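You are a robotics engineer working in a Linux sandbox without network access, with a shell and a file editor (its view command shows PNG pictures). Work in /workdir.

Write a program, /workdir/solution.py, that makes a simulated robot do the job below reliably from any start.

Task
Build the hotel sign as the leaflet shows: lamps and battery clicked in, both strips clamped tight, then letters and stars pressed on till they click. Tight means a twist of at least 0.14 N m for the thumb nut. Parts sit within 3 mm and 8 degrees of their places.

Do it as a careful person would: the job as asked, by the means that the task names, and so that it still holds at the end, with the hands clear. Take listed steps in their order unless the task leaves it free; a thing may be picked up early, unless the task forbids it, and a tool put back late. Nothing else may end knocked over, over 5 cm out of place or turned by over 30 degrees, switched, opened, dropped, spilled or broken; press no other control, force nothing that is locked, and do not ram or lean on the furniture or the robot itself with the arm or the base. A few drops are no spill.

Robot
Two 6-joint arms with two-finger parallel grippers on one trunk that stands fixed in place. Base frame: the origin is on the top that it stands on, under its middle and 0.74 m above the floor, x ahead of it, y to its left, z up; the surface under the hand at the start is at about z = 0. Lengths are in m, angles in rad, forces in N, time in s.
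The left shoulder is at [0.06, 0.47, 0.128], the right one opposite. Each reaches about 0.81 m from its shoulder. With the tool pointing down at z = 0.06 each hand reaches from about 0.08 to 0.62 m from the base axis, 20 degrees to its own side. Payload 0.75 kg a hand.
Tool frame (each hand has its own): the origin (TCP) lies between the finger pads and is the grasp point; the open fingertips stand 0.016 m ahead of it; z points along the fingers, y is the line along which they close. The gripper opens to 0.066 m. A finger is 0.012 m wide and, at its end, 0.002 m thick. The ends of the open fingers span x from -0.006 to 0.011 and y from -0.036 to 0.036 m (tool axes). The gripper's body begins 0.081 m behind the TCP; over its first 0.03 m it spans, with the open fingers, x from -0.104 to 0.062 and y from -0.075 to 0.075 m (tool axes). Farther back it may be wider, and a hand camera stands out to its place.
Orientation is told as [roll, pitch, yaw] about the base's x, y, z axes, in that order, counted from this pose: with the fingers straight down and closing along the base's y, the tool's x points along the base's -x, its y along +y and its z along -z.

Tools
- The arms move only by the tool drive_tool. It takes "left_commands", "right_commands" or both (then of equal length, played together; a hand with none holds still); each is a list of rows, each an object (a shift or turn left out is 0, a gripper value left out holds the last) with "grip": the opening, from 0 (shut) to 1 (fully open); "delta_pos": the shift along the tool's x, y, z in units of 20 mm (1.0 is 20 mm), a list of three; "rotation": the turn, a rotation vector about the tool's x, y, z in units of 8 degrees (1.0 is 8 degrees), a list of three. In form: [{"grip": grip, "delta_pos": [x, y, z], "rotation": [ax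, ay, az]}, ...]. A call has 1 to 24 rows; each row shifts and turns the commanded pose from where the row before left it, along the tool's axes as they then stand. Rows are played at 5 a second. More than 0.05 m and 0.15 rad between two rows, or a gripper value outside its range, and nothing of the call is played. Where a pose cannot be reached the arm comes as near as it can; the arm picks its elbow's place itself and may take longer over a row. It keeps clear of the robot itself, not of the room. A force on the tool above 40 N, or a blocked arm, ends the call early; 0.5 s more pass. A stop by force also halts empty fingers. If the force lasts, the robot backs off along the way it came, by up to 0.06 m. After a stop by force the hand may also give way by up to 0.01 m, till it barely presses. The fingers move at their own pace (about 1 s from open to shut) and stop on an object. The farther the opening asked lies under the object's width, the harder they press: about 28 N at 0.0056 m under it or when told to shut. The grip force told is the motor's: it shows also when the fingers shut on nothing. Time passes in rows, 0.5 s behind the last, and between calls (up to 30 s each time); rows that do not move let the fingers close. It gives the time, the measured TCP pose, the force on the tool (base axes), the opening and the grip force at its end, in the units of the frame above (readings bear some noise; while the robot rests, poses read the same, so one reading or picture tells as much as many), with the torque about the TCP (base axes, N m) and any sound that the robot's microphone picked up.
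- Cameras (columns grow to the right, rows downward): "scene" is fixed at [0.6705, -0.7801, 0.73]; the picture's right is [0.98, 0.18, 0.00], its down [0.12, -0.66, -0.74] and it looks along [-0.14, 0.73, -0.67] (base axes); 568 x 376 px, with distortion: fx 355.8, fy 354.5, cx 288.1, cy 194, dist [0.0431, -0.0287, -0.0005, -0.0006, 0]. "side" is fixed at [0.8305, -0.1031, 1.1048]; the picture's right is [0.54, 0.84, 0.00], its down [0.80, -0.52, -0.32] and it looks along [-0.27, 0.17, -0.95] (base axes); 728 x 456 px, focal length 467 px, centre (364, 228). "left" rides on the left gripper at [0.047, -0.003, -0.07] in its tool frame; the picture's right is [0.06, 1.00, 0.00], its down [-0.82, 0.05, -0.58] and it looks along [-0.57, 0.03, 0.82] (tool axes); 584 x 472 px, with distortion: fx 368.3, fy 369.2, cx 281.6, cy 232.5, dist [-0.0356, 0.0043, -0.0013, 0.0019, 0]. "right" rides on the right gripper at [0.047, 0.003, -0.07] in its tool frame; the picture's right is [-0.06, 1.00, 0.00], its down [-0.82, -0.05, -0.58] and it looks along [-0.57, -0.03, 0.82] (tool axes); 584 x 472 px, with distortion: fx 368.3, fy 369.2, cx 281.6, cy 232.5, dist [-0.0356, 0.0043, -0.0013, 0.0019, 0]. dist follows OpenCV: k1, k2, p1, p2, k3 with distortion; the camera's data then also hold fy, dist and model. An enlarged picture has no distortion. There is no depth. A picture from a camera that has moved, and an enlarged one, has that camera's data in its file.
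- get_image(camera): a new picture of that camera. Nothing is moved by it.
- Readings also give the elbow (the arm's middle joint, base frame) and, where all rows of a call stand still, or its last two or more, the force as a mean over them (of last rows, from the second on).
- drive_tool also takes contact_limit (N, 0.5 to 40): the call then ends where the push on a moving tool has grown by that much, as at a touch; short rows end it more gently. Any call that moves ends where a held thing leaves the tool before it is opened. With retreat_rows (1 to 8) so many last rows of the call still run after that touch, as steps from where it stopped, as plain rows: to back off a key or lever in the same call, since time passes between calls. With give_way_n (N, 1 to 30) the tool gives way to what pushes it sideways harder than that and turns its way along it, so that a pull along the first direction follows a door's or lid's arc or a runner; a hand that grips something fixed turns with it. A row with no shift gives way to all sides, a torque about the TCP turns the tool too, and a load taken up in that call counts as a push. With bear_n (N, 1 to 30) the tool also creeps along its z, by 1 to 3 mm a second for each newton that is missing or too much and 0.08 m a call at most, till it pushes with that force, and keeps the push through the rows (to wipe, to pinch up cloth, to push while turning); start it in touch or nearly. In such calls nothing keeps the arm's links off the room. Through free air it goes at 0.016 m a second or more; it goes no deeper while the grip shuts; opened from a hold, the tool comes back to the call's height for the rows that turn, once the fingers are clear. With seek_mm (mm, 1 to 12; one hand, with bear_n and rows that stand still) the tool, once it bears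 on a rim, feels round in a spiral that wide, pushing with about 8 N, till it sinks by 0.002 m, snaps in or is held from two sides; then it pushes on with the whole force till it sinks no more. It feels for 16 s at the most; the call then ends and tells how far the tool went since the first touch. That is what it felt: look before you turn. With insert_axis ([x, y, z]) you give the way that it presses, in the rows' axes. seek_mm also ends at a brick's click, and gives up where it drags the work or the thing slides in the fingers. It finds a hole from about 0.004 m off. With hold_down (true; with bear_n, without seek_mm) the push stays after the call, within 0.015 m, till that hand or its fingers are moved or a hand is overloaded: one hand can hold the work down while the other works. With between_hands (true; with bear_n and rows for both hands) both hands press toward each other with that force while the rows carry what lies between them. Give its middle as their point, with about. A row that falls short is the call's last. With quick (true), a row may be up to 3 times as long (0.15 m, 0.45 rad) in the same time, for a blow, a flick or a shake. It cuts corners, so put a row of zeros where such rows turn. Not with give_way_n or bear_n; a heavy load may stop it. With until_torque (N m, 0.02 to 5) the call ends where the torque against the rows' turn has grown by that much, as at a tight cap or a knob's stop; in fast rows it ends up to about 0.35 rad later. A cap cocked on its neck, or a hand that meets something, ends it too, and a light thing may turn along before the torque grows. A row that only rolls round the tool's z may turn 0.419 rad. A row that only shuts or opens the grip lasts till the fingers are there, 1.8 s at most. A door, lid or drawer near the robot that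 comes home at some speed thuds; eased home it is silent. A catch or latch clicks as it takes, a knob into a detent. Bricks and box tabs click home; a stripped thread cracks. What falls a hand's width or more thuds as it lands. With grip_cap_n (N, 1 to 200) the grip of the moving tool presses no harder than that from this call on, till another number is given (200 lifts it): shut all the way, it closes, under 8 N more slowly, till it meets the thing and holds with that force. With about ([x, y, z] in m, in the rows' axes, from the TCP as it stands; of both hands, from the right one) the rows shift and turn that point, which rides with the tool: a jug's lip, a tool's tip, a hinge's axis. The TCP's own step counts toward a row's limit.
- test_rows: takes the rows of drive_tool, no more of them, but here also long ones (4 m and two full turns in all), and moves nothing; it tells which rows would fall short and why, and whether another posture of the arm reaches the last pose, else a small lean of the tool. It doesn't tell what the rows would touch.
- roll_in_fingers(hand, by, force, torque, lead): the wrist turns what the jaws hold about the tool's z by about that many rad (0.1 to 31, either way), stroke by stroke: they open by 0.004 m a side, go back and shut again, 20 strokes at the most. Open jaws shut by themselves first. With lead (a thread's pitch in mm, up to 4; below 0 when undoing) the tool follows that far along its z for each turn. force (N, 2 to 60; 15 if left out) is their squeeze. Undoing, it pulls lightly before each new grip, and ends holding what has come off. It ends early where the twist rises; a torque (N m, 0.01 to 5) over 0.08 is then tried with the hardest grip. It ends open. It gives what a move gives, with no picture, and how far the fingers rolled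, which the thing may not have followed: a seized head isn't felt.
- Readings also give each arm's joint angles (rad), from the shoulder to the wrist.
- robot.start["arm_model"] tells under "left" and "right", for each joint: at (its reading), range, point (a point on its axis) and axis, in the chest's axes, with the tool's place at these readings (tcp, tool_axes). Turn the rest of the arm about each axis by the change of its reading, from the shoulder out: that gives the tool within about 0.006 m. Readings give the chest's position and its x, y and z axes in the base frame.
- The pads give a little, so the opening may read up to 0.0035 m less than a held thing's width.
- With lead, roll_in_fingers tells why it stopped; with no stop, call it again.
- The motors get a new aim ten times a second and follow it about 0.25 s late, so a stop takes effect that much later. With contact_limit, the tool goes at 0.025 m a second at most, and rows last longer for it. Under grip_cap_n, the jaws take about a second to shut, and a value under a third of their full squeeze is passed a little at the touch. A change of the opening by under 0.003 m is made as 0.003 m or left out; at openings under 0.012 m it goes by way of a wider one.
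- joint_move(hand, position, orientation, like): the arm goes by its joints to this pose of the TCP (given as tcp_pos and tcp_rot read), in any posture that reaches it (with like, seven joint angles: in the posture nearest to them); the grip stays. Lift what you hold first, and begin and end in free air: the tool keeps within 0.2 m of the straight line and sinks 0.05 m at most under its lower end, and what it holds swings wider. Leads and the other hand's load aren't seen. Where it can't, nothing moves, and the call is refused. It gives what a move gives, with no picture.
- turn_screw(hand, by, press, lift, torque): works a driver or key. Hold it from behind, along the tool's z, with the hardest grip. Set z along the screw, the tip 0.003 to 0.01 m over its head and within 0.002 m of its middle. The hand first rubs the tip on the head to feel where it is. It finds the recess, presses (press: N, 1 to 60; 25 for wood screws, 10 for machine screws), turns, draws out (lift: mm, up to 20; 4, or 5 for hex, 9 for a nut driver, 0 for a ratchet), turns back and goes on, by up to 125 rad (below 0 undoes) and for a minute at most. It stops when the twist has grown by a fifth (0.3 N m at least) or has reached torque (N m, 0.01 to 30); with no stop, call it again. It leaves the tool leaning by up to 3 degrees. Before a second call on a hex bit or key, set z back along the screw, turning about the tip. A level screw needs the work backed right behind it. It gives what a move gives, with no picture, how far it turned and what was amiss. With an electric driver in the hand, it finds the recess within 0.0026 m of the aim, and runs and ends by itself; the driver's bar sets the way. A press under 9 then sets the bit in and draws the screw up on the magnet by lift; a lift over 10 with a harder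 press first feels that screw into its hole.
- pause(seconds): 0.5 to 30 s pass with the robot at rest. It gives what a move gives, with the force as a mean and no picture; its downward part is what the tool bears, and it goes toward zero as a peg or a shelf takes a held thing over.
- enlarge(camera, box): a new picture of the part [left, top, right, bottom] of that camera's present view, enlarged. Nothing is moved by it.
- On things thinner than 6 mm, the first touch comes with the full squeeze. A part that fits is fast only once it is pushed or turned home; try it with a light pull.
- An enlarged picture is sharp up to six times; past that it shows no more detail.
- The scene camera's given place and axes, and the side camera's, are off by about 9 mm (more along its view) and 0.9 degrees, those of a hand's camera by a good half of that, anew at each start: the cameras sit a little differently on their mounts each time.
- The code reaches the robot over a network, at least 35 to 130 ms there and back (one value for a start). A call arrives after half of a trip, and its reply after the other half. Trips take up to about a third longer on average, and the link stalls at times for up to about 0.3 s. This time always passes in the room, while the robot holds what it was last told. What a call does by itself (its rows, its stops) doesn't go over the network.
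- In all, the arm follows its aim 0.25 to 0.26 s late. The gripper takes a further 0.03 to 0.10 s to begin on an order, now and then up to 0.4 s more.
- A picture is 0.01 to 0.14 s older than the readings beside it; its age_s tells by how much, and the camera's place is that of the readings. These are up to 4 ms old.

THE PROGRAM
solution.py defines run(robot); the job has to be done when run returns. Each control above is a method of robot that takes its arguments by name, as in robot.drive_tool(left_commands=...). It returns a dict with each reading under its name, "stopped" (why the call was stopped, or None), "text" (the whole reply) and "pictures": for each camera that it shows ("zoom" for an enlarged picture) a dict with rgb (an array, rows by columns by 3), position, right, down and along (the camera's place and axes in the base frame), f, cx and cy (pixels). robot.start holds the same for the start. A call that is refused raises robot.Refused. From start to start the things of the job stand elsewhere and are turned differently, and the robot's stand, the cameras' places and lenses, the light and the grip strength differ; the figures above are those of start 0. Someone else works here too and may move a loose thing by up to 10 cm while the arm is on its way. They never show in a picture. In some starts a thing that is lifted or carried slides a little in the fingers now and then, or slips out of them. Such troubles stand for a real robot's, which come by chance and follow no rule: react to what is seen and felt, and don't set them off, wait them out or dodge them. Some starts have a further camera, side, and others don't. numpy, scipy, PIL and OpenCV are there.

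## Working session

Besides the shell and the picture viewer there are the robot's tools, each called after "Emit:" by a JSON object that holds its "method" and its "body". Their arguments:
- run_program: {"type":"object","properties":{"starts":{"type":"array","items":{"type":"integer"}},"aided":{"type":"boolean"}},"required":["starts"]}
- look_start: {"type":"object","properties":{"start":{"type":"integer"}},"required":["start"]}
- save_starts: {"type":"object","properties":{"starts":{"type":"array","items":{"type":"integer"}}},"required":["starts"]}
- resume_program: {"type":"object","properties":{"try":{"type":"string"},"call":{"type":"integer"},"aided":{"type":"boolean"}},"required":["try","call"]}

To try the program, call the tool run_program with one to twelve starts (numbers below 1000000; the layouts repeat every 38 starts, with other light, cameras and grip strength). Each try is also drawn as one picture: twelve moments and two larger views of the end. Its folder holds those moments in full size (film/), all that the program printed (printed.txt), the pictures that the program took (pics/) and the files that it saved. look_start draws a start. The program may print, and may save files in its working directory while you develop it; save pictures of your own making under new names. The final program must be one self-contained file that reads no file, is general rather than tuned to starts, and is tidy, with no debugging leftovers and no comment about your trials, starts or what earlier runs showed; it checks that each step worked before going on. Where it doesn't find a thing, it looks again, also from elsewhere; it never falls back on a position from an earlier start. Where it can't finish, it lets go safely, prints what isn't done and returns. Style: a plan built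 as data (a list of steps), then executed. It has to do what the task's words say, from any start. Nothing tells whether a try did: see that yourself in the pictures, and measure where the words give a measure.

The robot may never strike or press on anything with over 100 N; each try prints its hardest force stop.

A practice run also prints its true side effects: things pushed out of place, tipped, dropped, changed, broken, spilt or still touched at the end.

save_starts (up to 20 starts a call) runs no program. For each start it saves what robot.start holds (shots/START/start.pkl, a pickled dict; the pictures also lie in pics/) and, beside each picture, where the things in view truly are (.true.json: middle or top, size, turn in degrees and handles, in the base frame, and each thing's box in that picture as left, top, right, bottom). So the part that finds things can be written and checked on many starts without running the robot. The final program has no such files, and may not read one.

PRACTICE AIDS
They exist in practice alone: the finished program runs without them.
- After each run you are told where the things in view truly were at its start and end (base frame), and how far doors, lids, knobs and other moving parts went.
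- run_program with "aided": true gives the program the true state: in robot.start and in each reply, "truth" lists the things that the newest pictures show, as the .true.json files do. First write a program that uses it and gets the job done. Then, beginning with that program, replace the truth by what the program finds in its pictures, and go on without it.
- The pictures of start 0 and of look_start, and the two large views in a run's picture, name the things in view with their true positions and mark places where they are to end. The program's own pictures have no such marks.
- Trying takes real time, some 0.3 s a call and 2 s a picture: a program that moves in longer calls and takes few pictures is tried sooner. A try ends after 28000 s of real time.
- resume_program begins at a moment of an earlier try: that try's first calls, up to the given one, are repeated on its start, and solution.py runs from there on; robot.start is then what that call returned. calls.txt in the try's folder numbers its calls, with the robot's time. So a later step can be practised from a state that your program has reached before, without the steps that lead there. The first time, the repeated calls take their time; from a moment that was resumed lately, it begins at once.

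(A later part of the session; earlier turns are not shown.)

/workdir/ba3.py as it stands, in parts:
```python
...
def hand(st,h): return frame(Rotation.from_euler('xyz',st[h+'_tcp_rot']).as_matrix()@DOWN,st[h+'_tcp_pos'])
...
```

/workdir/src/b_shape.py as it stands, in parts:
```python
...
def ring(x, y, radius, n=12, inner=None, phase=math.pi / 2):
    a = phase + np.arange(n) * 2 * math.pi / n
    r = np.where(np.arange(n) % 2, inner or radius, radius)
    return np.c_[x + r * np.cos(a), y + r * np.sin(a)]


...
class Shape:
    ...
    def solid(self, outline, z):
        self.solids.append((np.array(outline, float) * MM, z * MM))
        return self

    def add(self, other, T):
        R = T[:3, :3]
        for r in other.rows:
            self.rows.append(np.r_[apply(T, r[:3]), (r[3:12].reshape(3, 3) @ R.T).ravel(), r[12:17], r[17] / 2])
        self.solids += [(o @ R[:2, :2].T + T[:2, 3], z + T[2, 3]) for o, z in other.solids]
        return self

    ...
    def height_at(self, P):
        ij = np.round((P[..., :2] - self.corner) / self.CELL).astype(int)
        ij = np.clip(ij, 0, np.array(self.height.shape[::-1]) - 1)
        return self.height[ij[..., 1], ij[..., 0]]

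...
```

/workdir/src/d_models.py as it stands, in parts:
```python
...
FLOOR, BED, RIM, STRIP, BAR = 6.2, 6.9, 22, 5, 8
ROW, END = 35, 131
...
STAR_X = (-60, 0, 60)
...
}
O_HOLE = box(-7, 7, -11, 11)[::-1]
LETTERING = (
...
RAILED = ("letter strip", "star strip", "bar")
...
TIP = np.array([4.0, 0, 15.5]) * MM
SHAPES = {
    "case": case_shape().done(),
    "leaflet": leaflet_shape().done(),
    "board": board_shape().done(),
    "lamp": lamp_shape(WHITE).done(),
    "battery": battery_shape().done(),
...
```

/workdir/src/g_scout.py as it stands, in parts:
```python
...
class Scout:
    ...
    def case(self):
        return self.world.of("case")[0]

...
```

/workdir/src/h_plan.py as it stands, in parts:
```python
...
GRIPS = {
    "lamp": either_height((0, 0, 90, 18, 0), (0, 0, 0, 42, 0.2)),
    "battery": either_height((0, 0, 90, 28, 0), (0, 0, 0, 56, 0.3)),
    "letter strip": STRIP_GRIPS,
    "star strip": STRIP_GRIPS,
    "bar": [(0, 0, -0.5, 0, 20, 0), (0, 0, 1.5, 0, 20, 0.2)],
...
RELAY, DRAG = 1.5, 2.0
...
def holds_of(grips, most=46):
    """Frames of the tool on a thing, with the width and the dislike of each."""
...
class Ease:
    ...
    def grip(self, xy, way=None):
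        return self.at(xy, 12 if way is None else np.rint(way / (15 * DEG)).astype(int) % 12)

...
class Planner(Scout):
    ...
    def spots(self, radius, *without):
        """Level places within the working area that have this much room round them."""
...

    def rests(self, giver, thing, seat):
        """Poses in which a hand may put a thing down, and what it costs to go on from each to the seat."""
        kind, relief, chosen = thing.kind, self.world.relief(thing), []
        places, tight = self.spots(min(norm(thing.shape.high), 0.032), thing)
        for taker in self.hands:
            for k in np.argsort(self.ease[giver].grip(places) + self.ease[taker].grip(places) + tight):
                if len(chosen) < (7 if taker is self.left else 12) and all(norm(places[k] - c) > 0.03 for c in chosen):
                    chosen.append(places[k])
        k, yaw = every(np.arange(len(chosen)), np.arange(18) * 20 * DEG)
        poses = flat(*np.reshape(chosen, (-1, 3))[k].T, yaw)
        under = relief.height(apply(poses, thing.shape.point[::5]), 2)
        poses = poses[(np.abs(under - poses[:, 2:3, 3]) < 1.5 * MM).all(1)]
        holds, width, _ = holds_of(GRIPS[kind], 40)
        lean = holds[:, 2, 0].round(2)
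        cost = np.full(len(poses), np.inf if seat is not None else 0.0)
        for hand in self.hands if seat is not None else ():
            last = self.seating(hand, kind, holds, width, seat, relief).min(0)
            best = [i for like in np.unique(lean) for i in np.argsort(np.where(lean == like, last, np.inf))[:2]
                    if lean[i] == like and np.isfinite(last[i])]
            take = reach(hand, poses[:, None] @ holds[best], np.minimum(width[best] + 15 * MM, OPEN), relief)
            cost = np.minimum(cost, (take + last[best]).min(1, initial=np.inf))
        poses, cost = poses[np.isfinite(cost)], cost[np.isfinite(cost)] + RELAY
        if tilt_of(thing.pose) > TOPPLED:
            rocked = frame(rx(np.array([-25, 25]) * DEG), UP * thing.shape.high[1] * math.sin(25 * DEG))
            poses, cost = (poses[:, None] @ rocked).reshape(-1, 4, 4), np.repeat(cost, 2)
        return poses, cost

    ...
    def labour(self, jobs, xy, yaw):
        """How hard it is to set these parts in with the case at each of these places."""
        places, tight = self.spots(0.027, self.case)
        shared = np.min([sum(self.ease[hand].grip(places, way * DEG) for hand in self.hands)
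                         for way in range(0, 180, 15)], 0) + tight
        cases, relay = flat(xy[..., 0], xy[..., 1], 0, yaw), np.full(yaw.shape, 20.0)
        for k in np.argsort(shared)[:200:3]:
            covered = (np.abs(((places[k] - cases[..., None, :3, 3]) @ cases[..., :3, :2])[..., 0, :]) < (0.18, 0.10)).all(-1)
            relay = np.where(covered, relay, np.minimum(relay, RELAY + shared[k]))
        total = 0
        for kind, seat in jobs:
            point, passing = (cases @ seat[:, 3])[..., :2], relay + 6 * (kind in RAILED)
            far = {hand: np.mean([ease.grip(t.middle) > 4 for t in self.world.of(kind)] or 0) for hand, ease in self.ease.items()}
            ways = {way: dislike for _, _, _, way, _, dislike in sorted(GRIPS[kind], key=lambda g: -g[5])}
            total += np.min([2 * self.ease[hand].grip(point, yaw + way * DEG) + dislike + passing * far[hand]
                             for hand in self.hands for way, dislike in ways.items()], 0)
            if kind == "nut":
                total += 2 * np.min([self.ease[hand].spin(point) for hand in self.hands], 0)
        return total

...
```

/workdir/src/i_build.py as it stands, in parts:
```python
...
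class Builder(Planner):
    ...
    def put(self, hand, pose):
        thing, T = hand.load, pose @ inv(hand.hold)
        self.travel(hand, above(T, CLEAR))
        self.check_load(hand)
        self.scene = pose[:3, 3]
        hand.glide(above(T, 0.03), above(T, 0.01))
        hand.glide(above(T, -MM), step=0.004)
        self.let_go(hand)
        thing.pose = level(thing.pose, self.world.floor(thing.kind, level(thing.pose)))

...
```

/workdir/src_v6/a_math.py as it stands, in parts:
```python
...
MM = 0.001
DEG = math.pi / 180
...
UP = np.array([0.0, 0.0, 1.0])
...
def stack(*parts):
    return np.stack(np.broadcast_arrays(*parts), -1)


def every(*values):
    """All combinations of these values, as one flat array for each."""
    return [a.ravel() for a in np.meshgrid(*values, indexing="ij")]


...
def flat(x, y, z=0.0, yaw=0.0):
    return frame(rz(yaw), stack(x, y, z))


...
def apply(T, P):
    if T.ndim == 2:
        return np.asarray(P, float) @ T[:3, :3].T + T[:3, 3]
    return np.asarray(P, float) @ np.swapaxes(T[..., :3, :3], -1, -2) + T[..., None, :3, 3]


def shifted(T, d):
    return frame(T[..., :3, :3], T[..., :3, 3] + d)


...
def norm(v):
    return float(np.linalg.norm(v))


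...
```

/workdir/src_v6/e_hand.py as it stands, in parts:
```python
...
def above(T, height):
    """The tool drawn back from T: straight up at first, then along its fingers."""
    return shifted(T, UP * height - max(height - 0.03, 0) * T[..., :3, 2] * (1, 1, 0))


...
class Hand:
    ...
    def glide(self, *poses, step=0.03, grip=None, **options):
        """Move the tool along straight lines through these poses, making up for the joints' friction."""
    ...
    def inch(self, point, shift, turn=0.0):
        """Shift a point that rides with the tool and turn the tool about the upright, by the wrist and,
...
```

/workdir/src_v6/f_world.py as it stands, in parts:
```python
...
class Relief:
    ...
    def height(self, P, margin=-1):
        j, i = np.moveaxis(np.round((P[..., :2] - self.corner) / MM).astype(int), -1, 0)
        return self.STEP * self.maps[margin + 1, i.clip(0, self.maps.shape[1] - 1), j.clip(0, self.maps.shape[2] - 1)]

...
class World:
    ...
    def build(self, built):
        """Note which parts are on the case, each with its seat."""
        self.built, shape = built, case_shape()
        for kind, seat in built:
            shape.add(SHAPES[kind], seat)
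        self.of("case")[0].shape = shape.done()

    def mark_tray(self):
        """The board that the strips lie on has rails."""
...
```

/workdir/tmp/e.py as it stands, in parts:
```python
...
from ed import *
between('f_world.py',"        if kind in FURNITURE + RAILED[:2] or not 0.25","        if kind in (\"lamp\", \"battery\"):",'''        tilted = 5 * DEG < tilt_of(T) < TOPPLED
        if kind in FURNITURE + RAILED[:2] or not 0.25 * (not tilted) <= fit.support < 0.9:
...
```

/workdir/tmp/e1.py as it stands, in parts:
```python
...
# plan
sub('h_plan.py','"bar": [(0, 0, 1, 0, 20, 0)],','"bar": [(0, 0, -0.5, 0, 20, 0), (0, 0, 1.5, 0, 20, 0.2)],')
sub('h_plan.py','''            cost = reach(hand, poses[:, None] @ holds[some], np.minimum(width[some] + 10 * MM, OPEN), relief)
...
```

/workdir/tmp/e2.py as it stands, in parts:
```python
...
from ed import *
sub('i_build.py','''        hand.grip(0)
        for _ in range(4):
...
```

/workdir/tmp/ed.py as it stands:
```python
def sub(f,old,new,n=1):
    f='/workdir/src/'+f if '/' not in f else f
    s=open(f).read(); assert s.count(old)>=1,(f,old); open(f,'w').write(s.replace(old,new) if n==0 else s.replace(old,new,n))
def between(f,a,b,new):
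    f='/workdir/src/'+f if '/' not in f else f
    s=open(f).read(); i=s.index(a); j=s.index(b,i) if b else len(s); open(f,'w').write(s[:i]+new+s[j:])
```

View /workdir/tmp/o.png

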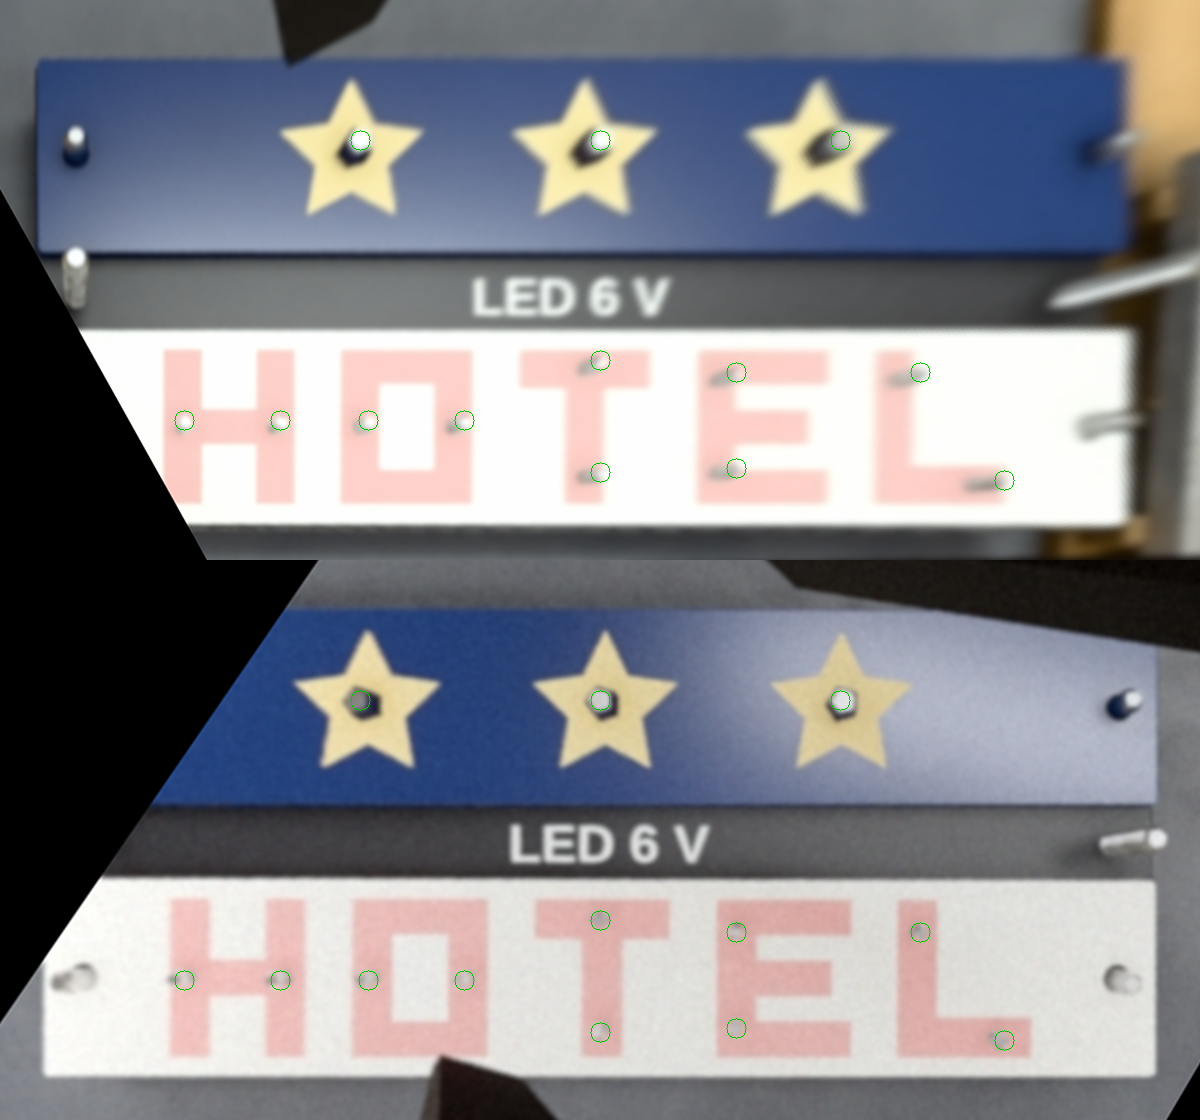

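```bash
cd /workdir; export PYTHONPATH=$PYTHONPATH:.; python3 - <<'E'
import sys; sys.path.insert(0,'tmp')
from ed import *
sub('d_models.py','O_HOLE = box','''PINS = {
    "letter strip": [(x, y, 2.5) for x, y in ((-104, 0), (-80, 0), (-58, 0), (-34, 0), (0, 15), (0, -13),
                                              (34, 12), (34, -12), (80, 12), (101, -15))],
    "star strip": [(x, 0, 4) for x in STAR_X],
}
O_HOLE = box''')
sub('f_world.py','''            shape.add(SHAPES[kind], seat)
''','''            shape.add(SHAPES[kind], seat)
            for x, y, radius in PINS.get(kind, ()):
                shape.solid(ring(x, y + seat[1, 3] / MM, radius), RIM + STRIP + 7)
''')
between('h_plan.py','    def rests(','        holds, width, _ = holds_of(GRIPS[kind], 40)','''    def footing(self, thing, poses, relief):
        """Those of these poses at which a thing would stand firmly, each raised to what bears it there."""
        shape = thing.shape
        P = stack(*every(*(np.arange(a + MM, b, 2.25 * MM) for a, b in zip(shape.low, shape.high))), 0.0)
        P = P[shape.height_at(P) > 0]
        P = P[::1 + len(P) // 400]
        z = relief.height(apply(poses, P), 1).max(1)
        borne = relief.height(apply(poses, P)) > z[:, None] - MM
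        span = np.where(borne[..., None], (P - P.mean(0))[:, :2] @ ring(0, 0, 1, 8).T, 0).max(1)
        return shifted(poses, z[:, None] * UP)[span.min(1) > 6 * MM]

    def rests(self, giver, thing, seat):
        """Poses in which a hand may put a thing down, on the table or on the case, and what it costs
        to go on from each to the seat."""
        kind, relief, chosen = thing.kind, self.world.relief(thing), []
        places, tight = self.spots(min(norm(thing.shape.high), 0.032), thing)
        for taker in self.hands:
            for k in np.argsort(self.ease[giver].grip(places) + self.ease[taker].grip(places) + tight):
                if len(chosen) < (7 if taker is self.left else 12) and all(norm(places[k, :2] - c) > 0.03 for c in chosen):
                    chosen.append(places[k, :2])
        k, yaw = every(np.arange(len(chosen)), np.arange(18) * 20 * DEG)
        low = self.footing(thing, flat(*np.reshape(chosen, (-1, 2))[k].T, 0, yaw), relief)
        x, y, yaw = every(np.arange(-108, 109, 9) * MM, np.array([-ROW, 0, ROW]) * MM, np.arange(12) * 30 * DEG)
        high = self.footing(thing, self.case.pose @ flat(x, y, 0, yaw), relief)
        high = high[np.abs(high[:, 2, 3] / MM - RIM - STRIP / 2) < STRIP]
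        high = high[np.argsort(sum(ease.grip(high[:, :3, 3]) for ease in self.ease.values()))[:90]]
        poses = np.concatenate([low[low[:, 2, 3] < 9 * MM], high])
''')
sub('h_plan.py','''cost[np.isfinite(cost)] + RELAY
''','''cost[np.isfinite(cost)]
        cost += RELAY + (0.6 if seat is not None else 3) * (poses[:, 2, 3] > 9 * MM)
''')
sub('h_plan.py','''        cases, relay = flat(xy[..., 0], xy[..., 1], 0, yaw), np.full(yaw.shape, 20.0)
''','''        cases, relay = flat(xy[..., 0], xy[..., 1], 0, yaw), RELAY + 1 + sum(ease.grip(xy) for ease in self.ease.values())
''')
sub('h_plan.py','< (0.18, 0.10)).all(-1)','< (0.2, 0.12)).all(-1)')
sub('h_plan.py','relay + 6 * (kind in RAILED)','relay + 5 * (kind in RAILED[:2]) + (kind == "bar")')
sub('i_build.py','''        hand.glide(above(T, 0.03), above(T, 0.01))
''','''        hand.glide(above(T, 0.03), above(T, 0.012))
        miss = apply(above(T, 0.012), TIP) - hand.tip
        if norm(miss[:2]) > 1.5 * MM:
            hand.inch(hand.tip, miss)
''')
E
sed -i 's/msg+=.>.$/msg+=">"+("c" if pose[2,3]>0.015 else "")/' tmp/plan.py
(python3 tmp/plan.py 024_start27 024_start5 021_start1 018_start22 > tmp/a.txt 2>&1 &  python3 tmp/plan.py 021_start3 019_start37 017_start8 017_start30 > tmp/b.txt 2>&1; wait); cat tmp/a.txt tmp/b.txt
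```

```text
024_start27 load 4 
  BRING [546, 84, 175] -l w21 x132 l0 n4-> [510, 68, -173] -l w26 x105 l-8 n5-> [509, 114, 171] (3s)
    lamp l28=1.1; lamp l8=0.1; lamp l-1=0.0; lamp l25=2.1; 
  BRING [509, 114, 171] -l w21 x132 l15 n5-> [582, 114, 175] -r w21 x132 l33 n13-> [579, 12, -144] -l w21 x-132 l-37 n15-> [473, 15, -95] (4s)
    battery r22=0.9; letterS r22=0.5; starS r28=1.9; bar r-33>c l22=0.4; bar NOWAY; nut r-22>c l22=0.4; spin l29/0.0; nut r28=0.6; spin r29/0.0; 
  BRING [473, 15, -95] -l w50 x-95 l8 n3-> [449, 51, -91] (2s)
    H l9=0.1; O l22=0.5; T l-9> l15=0.2; E l22=0.4; L l23> l33=1.6; star l8=0.1; star l28=0.6; star l18=3.3; 
  cpu 22 MB 249
024_start5 load 4 
  BRING [524, 20, 21] -l w21 x-132 l-8 n8-> [543, 75, -5] -l w26 x57 l37 n5-> [505, 22, -16] -l w21 x-132 l8 n7-> [572, 22, -36] -r w21 x132 l-40 n12-> [487, 12, -76] -r w21 x132 l22 n6-> [440, 17, -95] (7s)
    lamp l-9=0.0; lamp l8=0.1; lamp l23=0.6; lamp l22=0.4; 
  BRING [440, 17, -95] (1s)
    battery r15=1.6; letterS r28=1.3; starS r-22>c l28=0.7; bar NOWAY; bar r11=0.0; nut r28>c l15=0.2; spin l29/0.0; nut r22=0.4; spin r29/0.0; 
  BRING [440, 17, -95] (1s)
    H l-1=0.0; O l43=1.5; T l-16=1.4; E l15=0.4; L l15> l28=0.7; star l8=0.2; star l22=0.4; star l28=1.2; 
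  cpu 20 MB 291
021_start1 load 3 
  BRING [541, -57, 25] -r w21 x-132 l0 n9-> [454, -42, 0] -l w21 x-132 l0 n9-> [498, 6, -30] -r w21 x132 l-28 n13-> [407, -12, -72] (4s)
    lamp l0=0.0; lamp l8=0.2; lamp l24=0.7; lamp l8=0.2; 
  BRING [407, -12, -72] (1s)
    battery r15=0.5; letterS r-8=0.1; starS r28=0.8; bar r22>c l0=0.0; bar r0=0.0; nut r8> l8=0.0; spin l29/0.0; nut r28=0.6; spin r29/0.0; 
  BRING [407, -12, -72] (1s)
    H l-1=0.0; O l28> l0=0.1; T l22=0.4; E l31> l22=0.4; L r6=0.2; star l8=0.1; star l15=0.4; star l24=0.9; 
  cpu 18 MB 291
018_start22 load 3 
  BRING [523, -130, 163] -r w21 x-132 l33 n8-> [474, -162, 137] (2s)
    lamp l-8> r8=0.3; lamp l8> r8=0.2; lamp l9> r8=0.1; lamp l-8> r8=0.0; 
  BRING [474, -162, 137] (1s)
    battery r-1=0.3; letterS r-1=0.3; starS r-1=0.0; bar r8=0.1; bar r0=0.0; nut r-8=0.1; spin r29/0.3; nut r15=0.2; spin r29/0.0; 
  BRING [474, -162, 137] (1s)
    H l-8> r15=0.2; O l38>c r8=0.1; T l15> r8=0.3; E l23> r8=0.2; L l-28> r15=0.4; star l-8> r8=0.0; star l8> r8=0.0; star l8> r8=0.0; 
  cpu 19 MB 305
021_start3 load 4 
  BRING [428, -131, -106] -l w21 x-132 l22 n8-> [381, -96, -80] (2s)
    lamp l19=1.0; lamp l8>c r8=0.0; lamp l10>c r0=0.0; lamp l22=0.6; 
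  BRING [381, -96, -80] (1s)
    battery r-1=0.3; letterS r0=0.0; starS r0=0.0; bar r15>c l8=0.2; bar r1=0.0; nut r22=0.4; spin l29/0.0; nut r8=0.0; spin r29/0.0; 
  BRING [381, -96, -80] (1s)
    H l0=0.5; O l22> l15=0.3; T l22=1.2; E l-6>c r8=0.0; L l23>c r0=0.0; star l22=0.4; star l28=1.2; star l15>c r15=0.2; 
  cpu 20 MB 245
019_start37 load 4 
  BRING [471, 16, 102] -r w21 x-132 l15 n7-> [413, 62, 84] (2s)
    lamp l22=0.7; lamp l8=0.1; lamp l0=0.0; lamp l8=0.0; 
  BRING [413, 62, 84] (1s)
    battery r15>c l8=0.3; letterS r8>c l15=0.2; starS r15=1.0; bar r1=0.0; bar r-13>c l8=0.0; nut r22=0.4; spin r29/0.0; nut r28>c l8=0.0; spin l29/0.0; 
  BRING [413, 62, 84] (1s)
    H l-8>c r15=0.3; O l22> l15=0.7; T l-9=0.7; E l8=0.1; L l9=0.0; star l15=0.2; star l-1=0.0; star l0=0.0; 
  cpu 18 MB 293
017_start8 load 3 
  BRING [533, -20, -106] -r w21 x132 l0 n4-> [493, -37, -116] -l w21 x-132 l-15 n7-> [446, -7, -94] (3s)
    lamp l6=0.0; lamp l15=0.2; lamp l37=1.1; lamp l6=0.8; 
  BRING [446, -7, -94] -l w21 x-132 l8 n3-> [424, -41, -89] (2s)
    battery r11=1.0; letterS r-15=0.4; starS r-28=1.6; bar r-33>c l8=0.1; bar r1=0.0; nut r15>c l15=0.2; spin l29/0.0; nut r15=0.2; spin r29/0.0; 
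  BRING [424, -41, -89] -l w50 x1 l15 n4-> [448, 10, -95] (2s)
    H l15=1.1; O l26=0.5; T l15=0.2; E l15=0.7; L l25=0.9; star l3=0.2; star l22=0.5; star l15=2.4; 
  cpu 17 MB 308
017_start30 load 3 
  BRING [567, -127, 76] -r w21 x-132 l0 n5-> [518, -150, 63] (2s)
    lamp l21> r15=0.2; lamp l28> r15=0.2; lamp l16> r28=1.0; lamp l-21> r15=0.2; 
  BRING [518, -150, 63] -r w26 x1 l15 n3-> [521, -105, 63] (2s)
    battery r22> l33=2.1; letterS r15=0.7; starS r14=0.2; bar r0=0.0; bar NOWAY; nut r0=0.0; spin r29/0.0; nut r22> l37=1.5; spin l0/inf; 
  BRING [521, -105, 63] -r w50 x47 l33 n4-> [533, -154, 53] (2s)
    H l27> r22=0.4; O l36>c r22=0.5; T r19=0.2; E l-28> r22=0.4; L l43>c r33=0.9; star l28> r15=0.2; star l15> r15=0.2; star l-18> r22=0.4; 
  cpu 18 MB 357
```

```bash
cd /workdir && cat mk.sh && cat exp/dbg.py && wc -l src/*.py && ls runs | tail -5
```

```text
#!/bin/bash
cd /workdir; cat src/[a-m]_*.py exp/dbg.py "$@" > solution.py; python3 -m py_compile solution.py


import time, pickle, resource
_LOG=open('log.txt','w',buffering=1)
np.set_printoptions(precision=1,suppress=True,linewidth=220)
def log(*a): print(*a,file=_LOG)
def six(d): return np.r_[d[:3]/MM,d[3:]/DEG]
def p4(T): return np.r_[T[:3,3]/MM,yaw_of(T)/DEG,tilt_of(T)/DEG]
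def ints(a): return np.round(a).astype(int)
def lean_of(T): return round(math.acos(np.clip(-T[2,2],-1,1))/DEG*(1 if T[2,0]>=0 else -1))
_CALLS=[0]; _DEPTH=[0]
def _note(s,tag,r,q0):
    n=s.name
    extra=[(k,v) for k,v in r.items() if not k.startswith(('left','right','chest','time','text','stopped','pictures','truth','stops so'))]
    log('    ',n[0],tag,'#%d'%_CALLS[0],'t',r['time'],'tip',s.tip*1000,'dq',ints((s.q-q0)*1000),'lag',ints((s.aim-s.q)*1000),'F',s.force,'Mz',r[n+'_moment'][2],'w %.1f'%(s.width*1000),r[n+'_gripper_force'],r['stopped'] or '',extra or '')
def _wrap(name):
    f=getattr(Hand,name)
    def g(s,*a,**k):
        q0=s.q; _DEPTH[0]+=1
        try: r=f(s,*a,**k)
        finally: _DEPTH[0]-=1
        if not _DEPTH[0]: _note(s,name,s.reply,q0)
        return r
    setattr(Hand,name,g)
for _n in ('jump','play','glide','inch','bear','roll','grip'): _wrap(_n)
_N=[0]; _LAST=[]
def shot(v,items,tag,keep=False):
    im=np.clip(v.rgb,0,255).astype(np.uint8)[:,:,::-1].copy()
    free=v.free; v.free=getattr(v,'free0',free)
    _N[0]+=1
    pickle.dump(dict(png=cv2.imencode('.png',im)[1],f=v.f,c=v.c,free=cv2.imencode('.png',v.free)[1],camera=v.camera,poses=[T for _,T in items],built=_B[0].world.built if _B else []),open(f'v{_N[0]:03d}_{tag}.pkl','wb'))
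    for shape,T in items:
        _,uv,n,col,w,J=v.edges(shape,T)
        if not len(uv): continue
        gap,clear=v.match(uv,n,col,2)
        for p,g,c in zip(uv,gap,clear):
            x,y=p.round().astype(int)
            cv2.rectangle(im,(x,y),(x,y),(0,255,0) if abs(g)<1 and c>0.4 else (255,0,255),-1)
    v.free=free
    cv2.imwrite(f'v{_N[0]:03d}_{tag}.jpg',im,[1,90]); return 'v%03d'%_N[0]
def dump(sc,name='world.pkl'):
    pickle.dump(dict(things=[(t.kind,t.pose,t.shape is TRAY) for t in sc.world.things],state=sc.calibration.state),open(name,'wb'))
def after(cls,name):
    def deco(h):
        f=getattr(cls,name)
        def g(s,*a,**k):
            try: r=f(s,*a,**k)
            except Trouble as e:
                if not hasattr(e,'seen'):
                    e.seen=1; log('!!! TROUBLE in',name,e,shot(_LAST[0],[(t.shape,t.pose) for t in _B[0].world.things],'trouble') if _LAST else '')
                raise
            h(s,r,*a,**k); return r
        setattr(cls,name,g)
    return deco
_B=[]; _FIT=[]
@after(Hand,'look')
def _(s,v): _LAST[:]=[v]; v.free0=v.free.copy()
@after(View,'track')
def _(s,f,*a,**k): _FIT[:]=[f]
@after(World,'settle')
def _(s,f,*a,**k): _FIT[:]=[f]
@after(World,'find')
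def _(s,out,views,wanted,*a,**k):
    if any(n>0 for n in wanted.values()): log('  find',{k:n for k,n in wanted.items() if n>0},' | '.join('%s %.2f/%.2f %s'%(o.kind,o.fit.support,o.fit.share,ints(p4(o.pose))) for o in out))
@after(Scout,'find_all')
def _(s,r,views,**k): log('  shots',*[shot(v,[(t.shape,t.pose) for t in s.world.things],'survey') for v in views])
_CS=['']
@after(Scout,'see_case')
def _(s,T,h,v,*a,**k):
    _CS[0]='case %.2f %s'%(_FIT[0].support,None if T is None else p4(T))
    if T is None or not h.load and k.get('anew',True): log('  ',_CS[0],'err',h.error/DEG,shot(v,[(s.case.shape,s.case.pose if T is None else T)],'case'))
@after(Scout,'survey')
def _(s,r): dump(s)
@after(Planner,'route')
def _(s,r,thing,seat): log('  route',thing.kind,ints(p4(thing.pose)),r[0] and (r[0].name,'lean',lean_of(r[1]),'open',round(r[2]*1000),'tip',ints(apply(inv(thing.pose)@r[1],TIP)*1000).tolist(),'elbow %.2f'%r[0].ik(r[1])[2]))
@after(Planner,'onward')
def _(s,r,hand,thing,holds,*a):
    if len(holds)==1: log('  onward %.1f'%r[0],r[2] is not None and (ints(p4(r[2])).tolist(),'SEAT' if r[3] is not None else 'REST','lean',lean_of(r[2]@holds[0]),'elbow %.2f'%hand.ik(r[2]@holds[0])[2]),'tip',apply(holds[0],TIP)*1000,'firm',firmness(thing.kind,holds))
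@after(Planner,'case_drag')
def _(s,r,*a): log('  DRAG',ints(p4(s.case.pose)),r and ('->',ints(p4(r[3][-1])).tolist(),r[0].name,ints(apply(r[1],TIP)*1000).tolist(),'lean',lean_of(r[1]),len(r[3])))
@after(Builder,'see_thing')
def _(s,r,hand,thing): log('  thing %.2f'%_FIT[0].support,p4(thing.pose),'change',six(r),shot(_LAST[0],[(thing.shape,thing.pose)],'thing'))
@after(Builder,'see_load')
def _(s,v,hand,doubt=None):
    if doubt is not None: log('  load %.2f'%hand.support,'K',hand.hold[:3,3]*1000,shot(v,[(hand.load.shape,hand.load.pose)],'load'))
@after(Builder,'sight')
def _(s,T,hand,seat,anew=False):
    P=hand.pose@hand.hold
    log('  sight %.2f rel'%hand.support,six(offset(T,P)),'K',hand.hold[:3,3]*1000,_CS[0],shot(_LAST[0],[(hand.load.shape,P),(s.case.shape,T@inv(seat))],'sight'))
@after(Builder,'see_nut')
def _(s,r,hand,*a): log('  nut height %.1f'%(r[1]*1000),'miss',(r[0]-apply(hand.pose,UP*TIP[2]))*1000,_CS[0],shot(_LAST[0],[(s.case.shape,s.case.pose)],'nut'))
@after(Builder,'keep')
def _(s,r,thing,seat): log('  KEPT',thing.kind,p4(seat),shot(_LAST[0],[(s.case.shape,s.case.pose)],'kept'))
@after(Builder,'see_laid')
def _(s,T,hand,thing,*a): log('  laid rel',six(offset(T,thing.pose)),_CS[0],shot(_LAST[0],[(thing.shape,thing.pose)],'laid'))
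for _n in ('thumb','pick','put','fetch','enter','click','lay','tighten','bring','drag','recover'): after(Builder,_n)(lambda *a,**k:None)
class _Counted:
    def __init__(s,r): s.r=r; s.start=r.start; s.Refused=r.Refused
    def __getattr__(s,n):
        f=getattr(s.r,n)
        def g(*a,**k):
            try: out=f(*a,**k)
            except s.Refused as e: log('!!! REFUSED',n,e); raise
            _CALLS[0]+=1; return out
        return g
def _save(b,k):
    r=b.robot; rel=b.world.reliefs; b.world.reliefs={}; b.robot=None
    for h in b.hands: h.robot=None
    st=dict(things=[(t.kind,t.pose,t.shape is TRAY,t.misses) for t in b.world.things],built=b.world.built,expected=b.expected,cal=(b.calibration.state,b.calibration.doubt,[b.calibration.last[h] for h in b.hands]),
        hands=[{k:v for k,v in h.__dict__.items() if k not in('reply','error')} for h in b.hands],step=k,calls=_CALLS[0])
    pickle.dump(st,open(f'step{k:02d}.pkl','wb')); b.robot=r; b.world.reliefs=rel
    for h in b.hands: h.robot=r
def _restore(robot,f):
    st=pickle.load(open(f,'rb')); b=Builder.__new__(Builder); b.robot=robot; b.world=World(); b.scene=np.zeros(3); b.expected=st['expected']
    for k,T,tr,m in st['things']:
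        t=Thing(k,T); t.misses=m; b.world.things.append(t)
        if tr: t.shape=TRAY
    b.world.build(st['built']); hs=[]
    for d in st['hands']:
        h=Hand.__new__(Hand); h.__dict__.update(d); h.robot=robot; h.reply=dict(stopped=None); hs.append(h)
    b.hands=b.left,b.right=tuple(hs); c=b.calibration=Calibration(b.hands); c.state[:]=st['cal'][0]; c.doubt=st['cal'][1]; c.known=True; c.last=dict(zip(hs,st['cal'][2]))
    b.ease={h:Ease(h,b.world.of('leaflet')) for h in b.hands}
    _CALLS[0]=st['calls']; return b,st['step']
RESUME=None; STOP=99; TRIES=5
def run(robot):
    robot=_Counted(robot); plan=make_plan()
    b,k0=_restore(robot,RESUME) if RESUME else (Builder(robot),0)
    _B[:]=[b]
    for k,step in list(enumerate(plan))[k0:STOP]:
        if k: _save(b,k)
        log('STEP',k,step.title,'call',_CALLS[0],'t',max(h.reply.get('time',0) for h in b.hands),'cpu %.0f MB %.0f'%(time.process_time(),resource.getrusage(resource.RUSAGE_SELF).ru_maxrss/1024))
        if not perform(b,step,TRIES): print('FAILED at',k,step.title); log('FAILED'); return
    log('DONE'); print('DONE')
   117 src/a_math.py
   125 src/b_shape.py
   230 src/c_view.py
   156 src/d_models.py
   293 src/e_hand.py
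   233 src/f_world.py
   183 src/g_scout.py
   379 src/h_plan.py
   448 src/i_build.py
    60 src/j_run.py
  2224 total
022_start5
023_start27
023_start5
024_start27
024_start5
```

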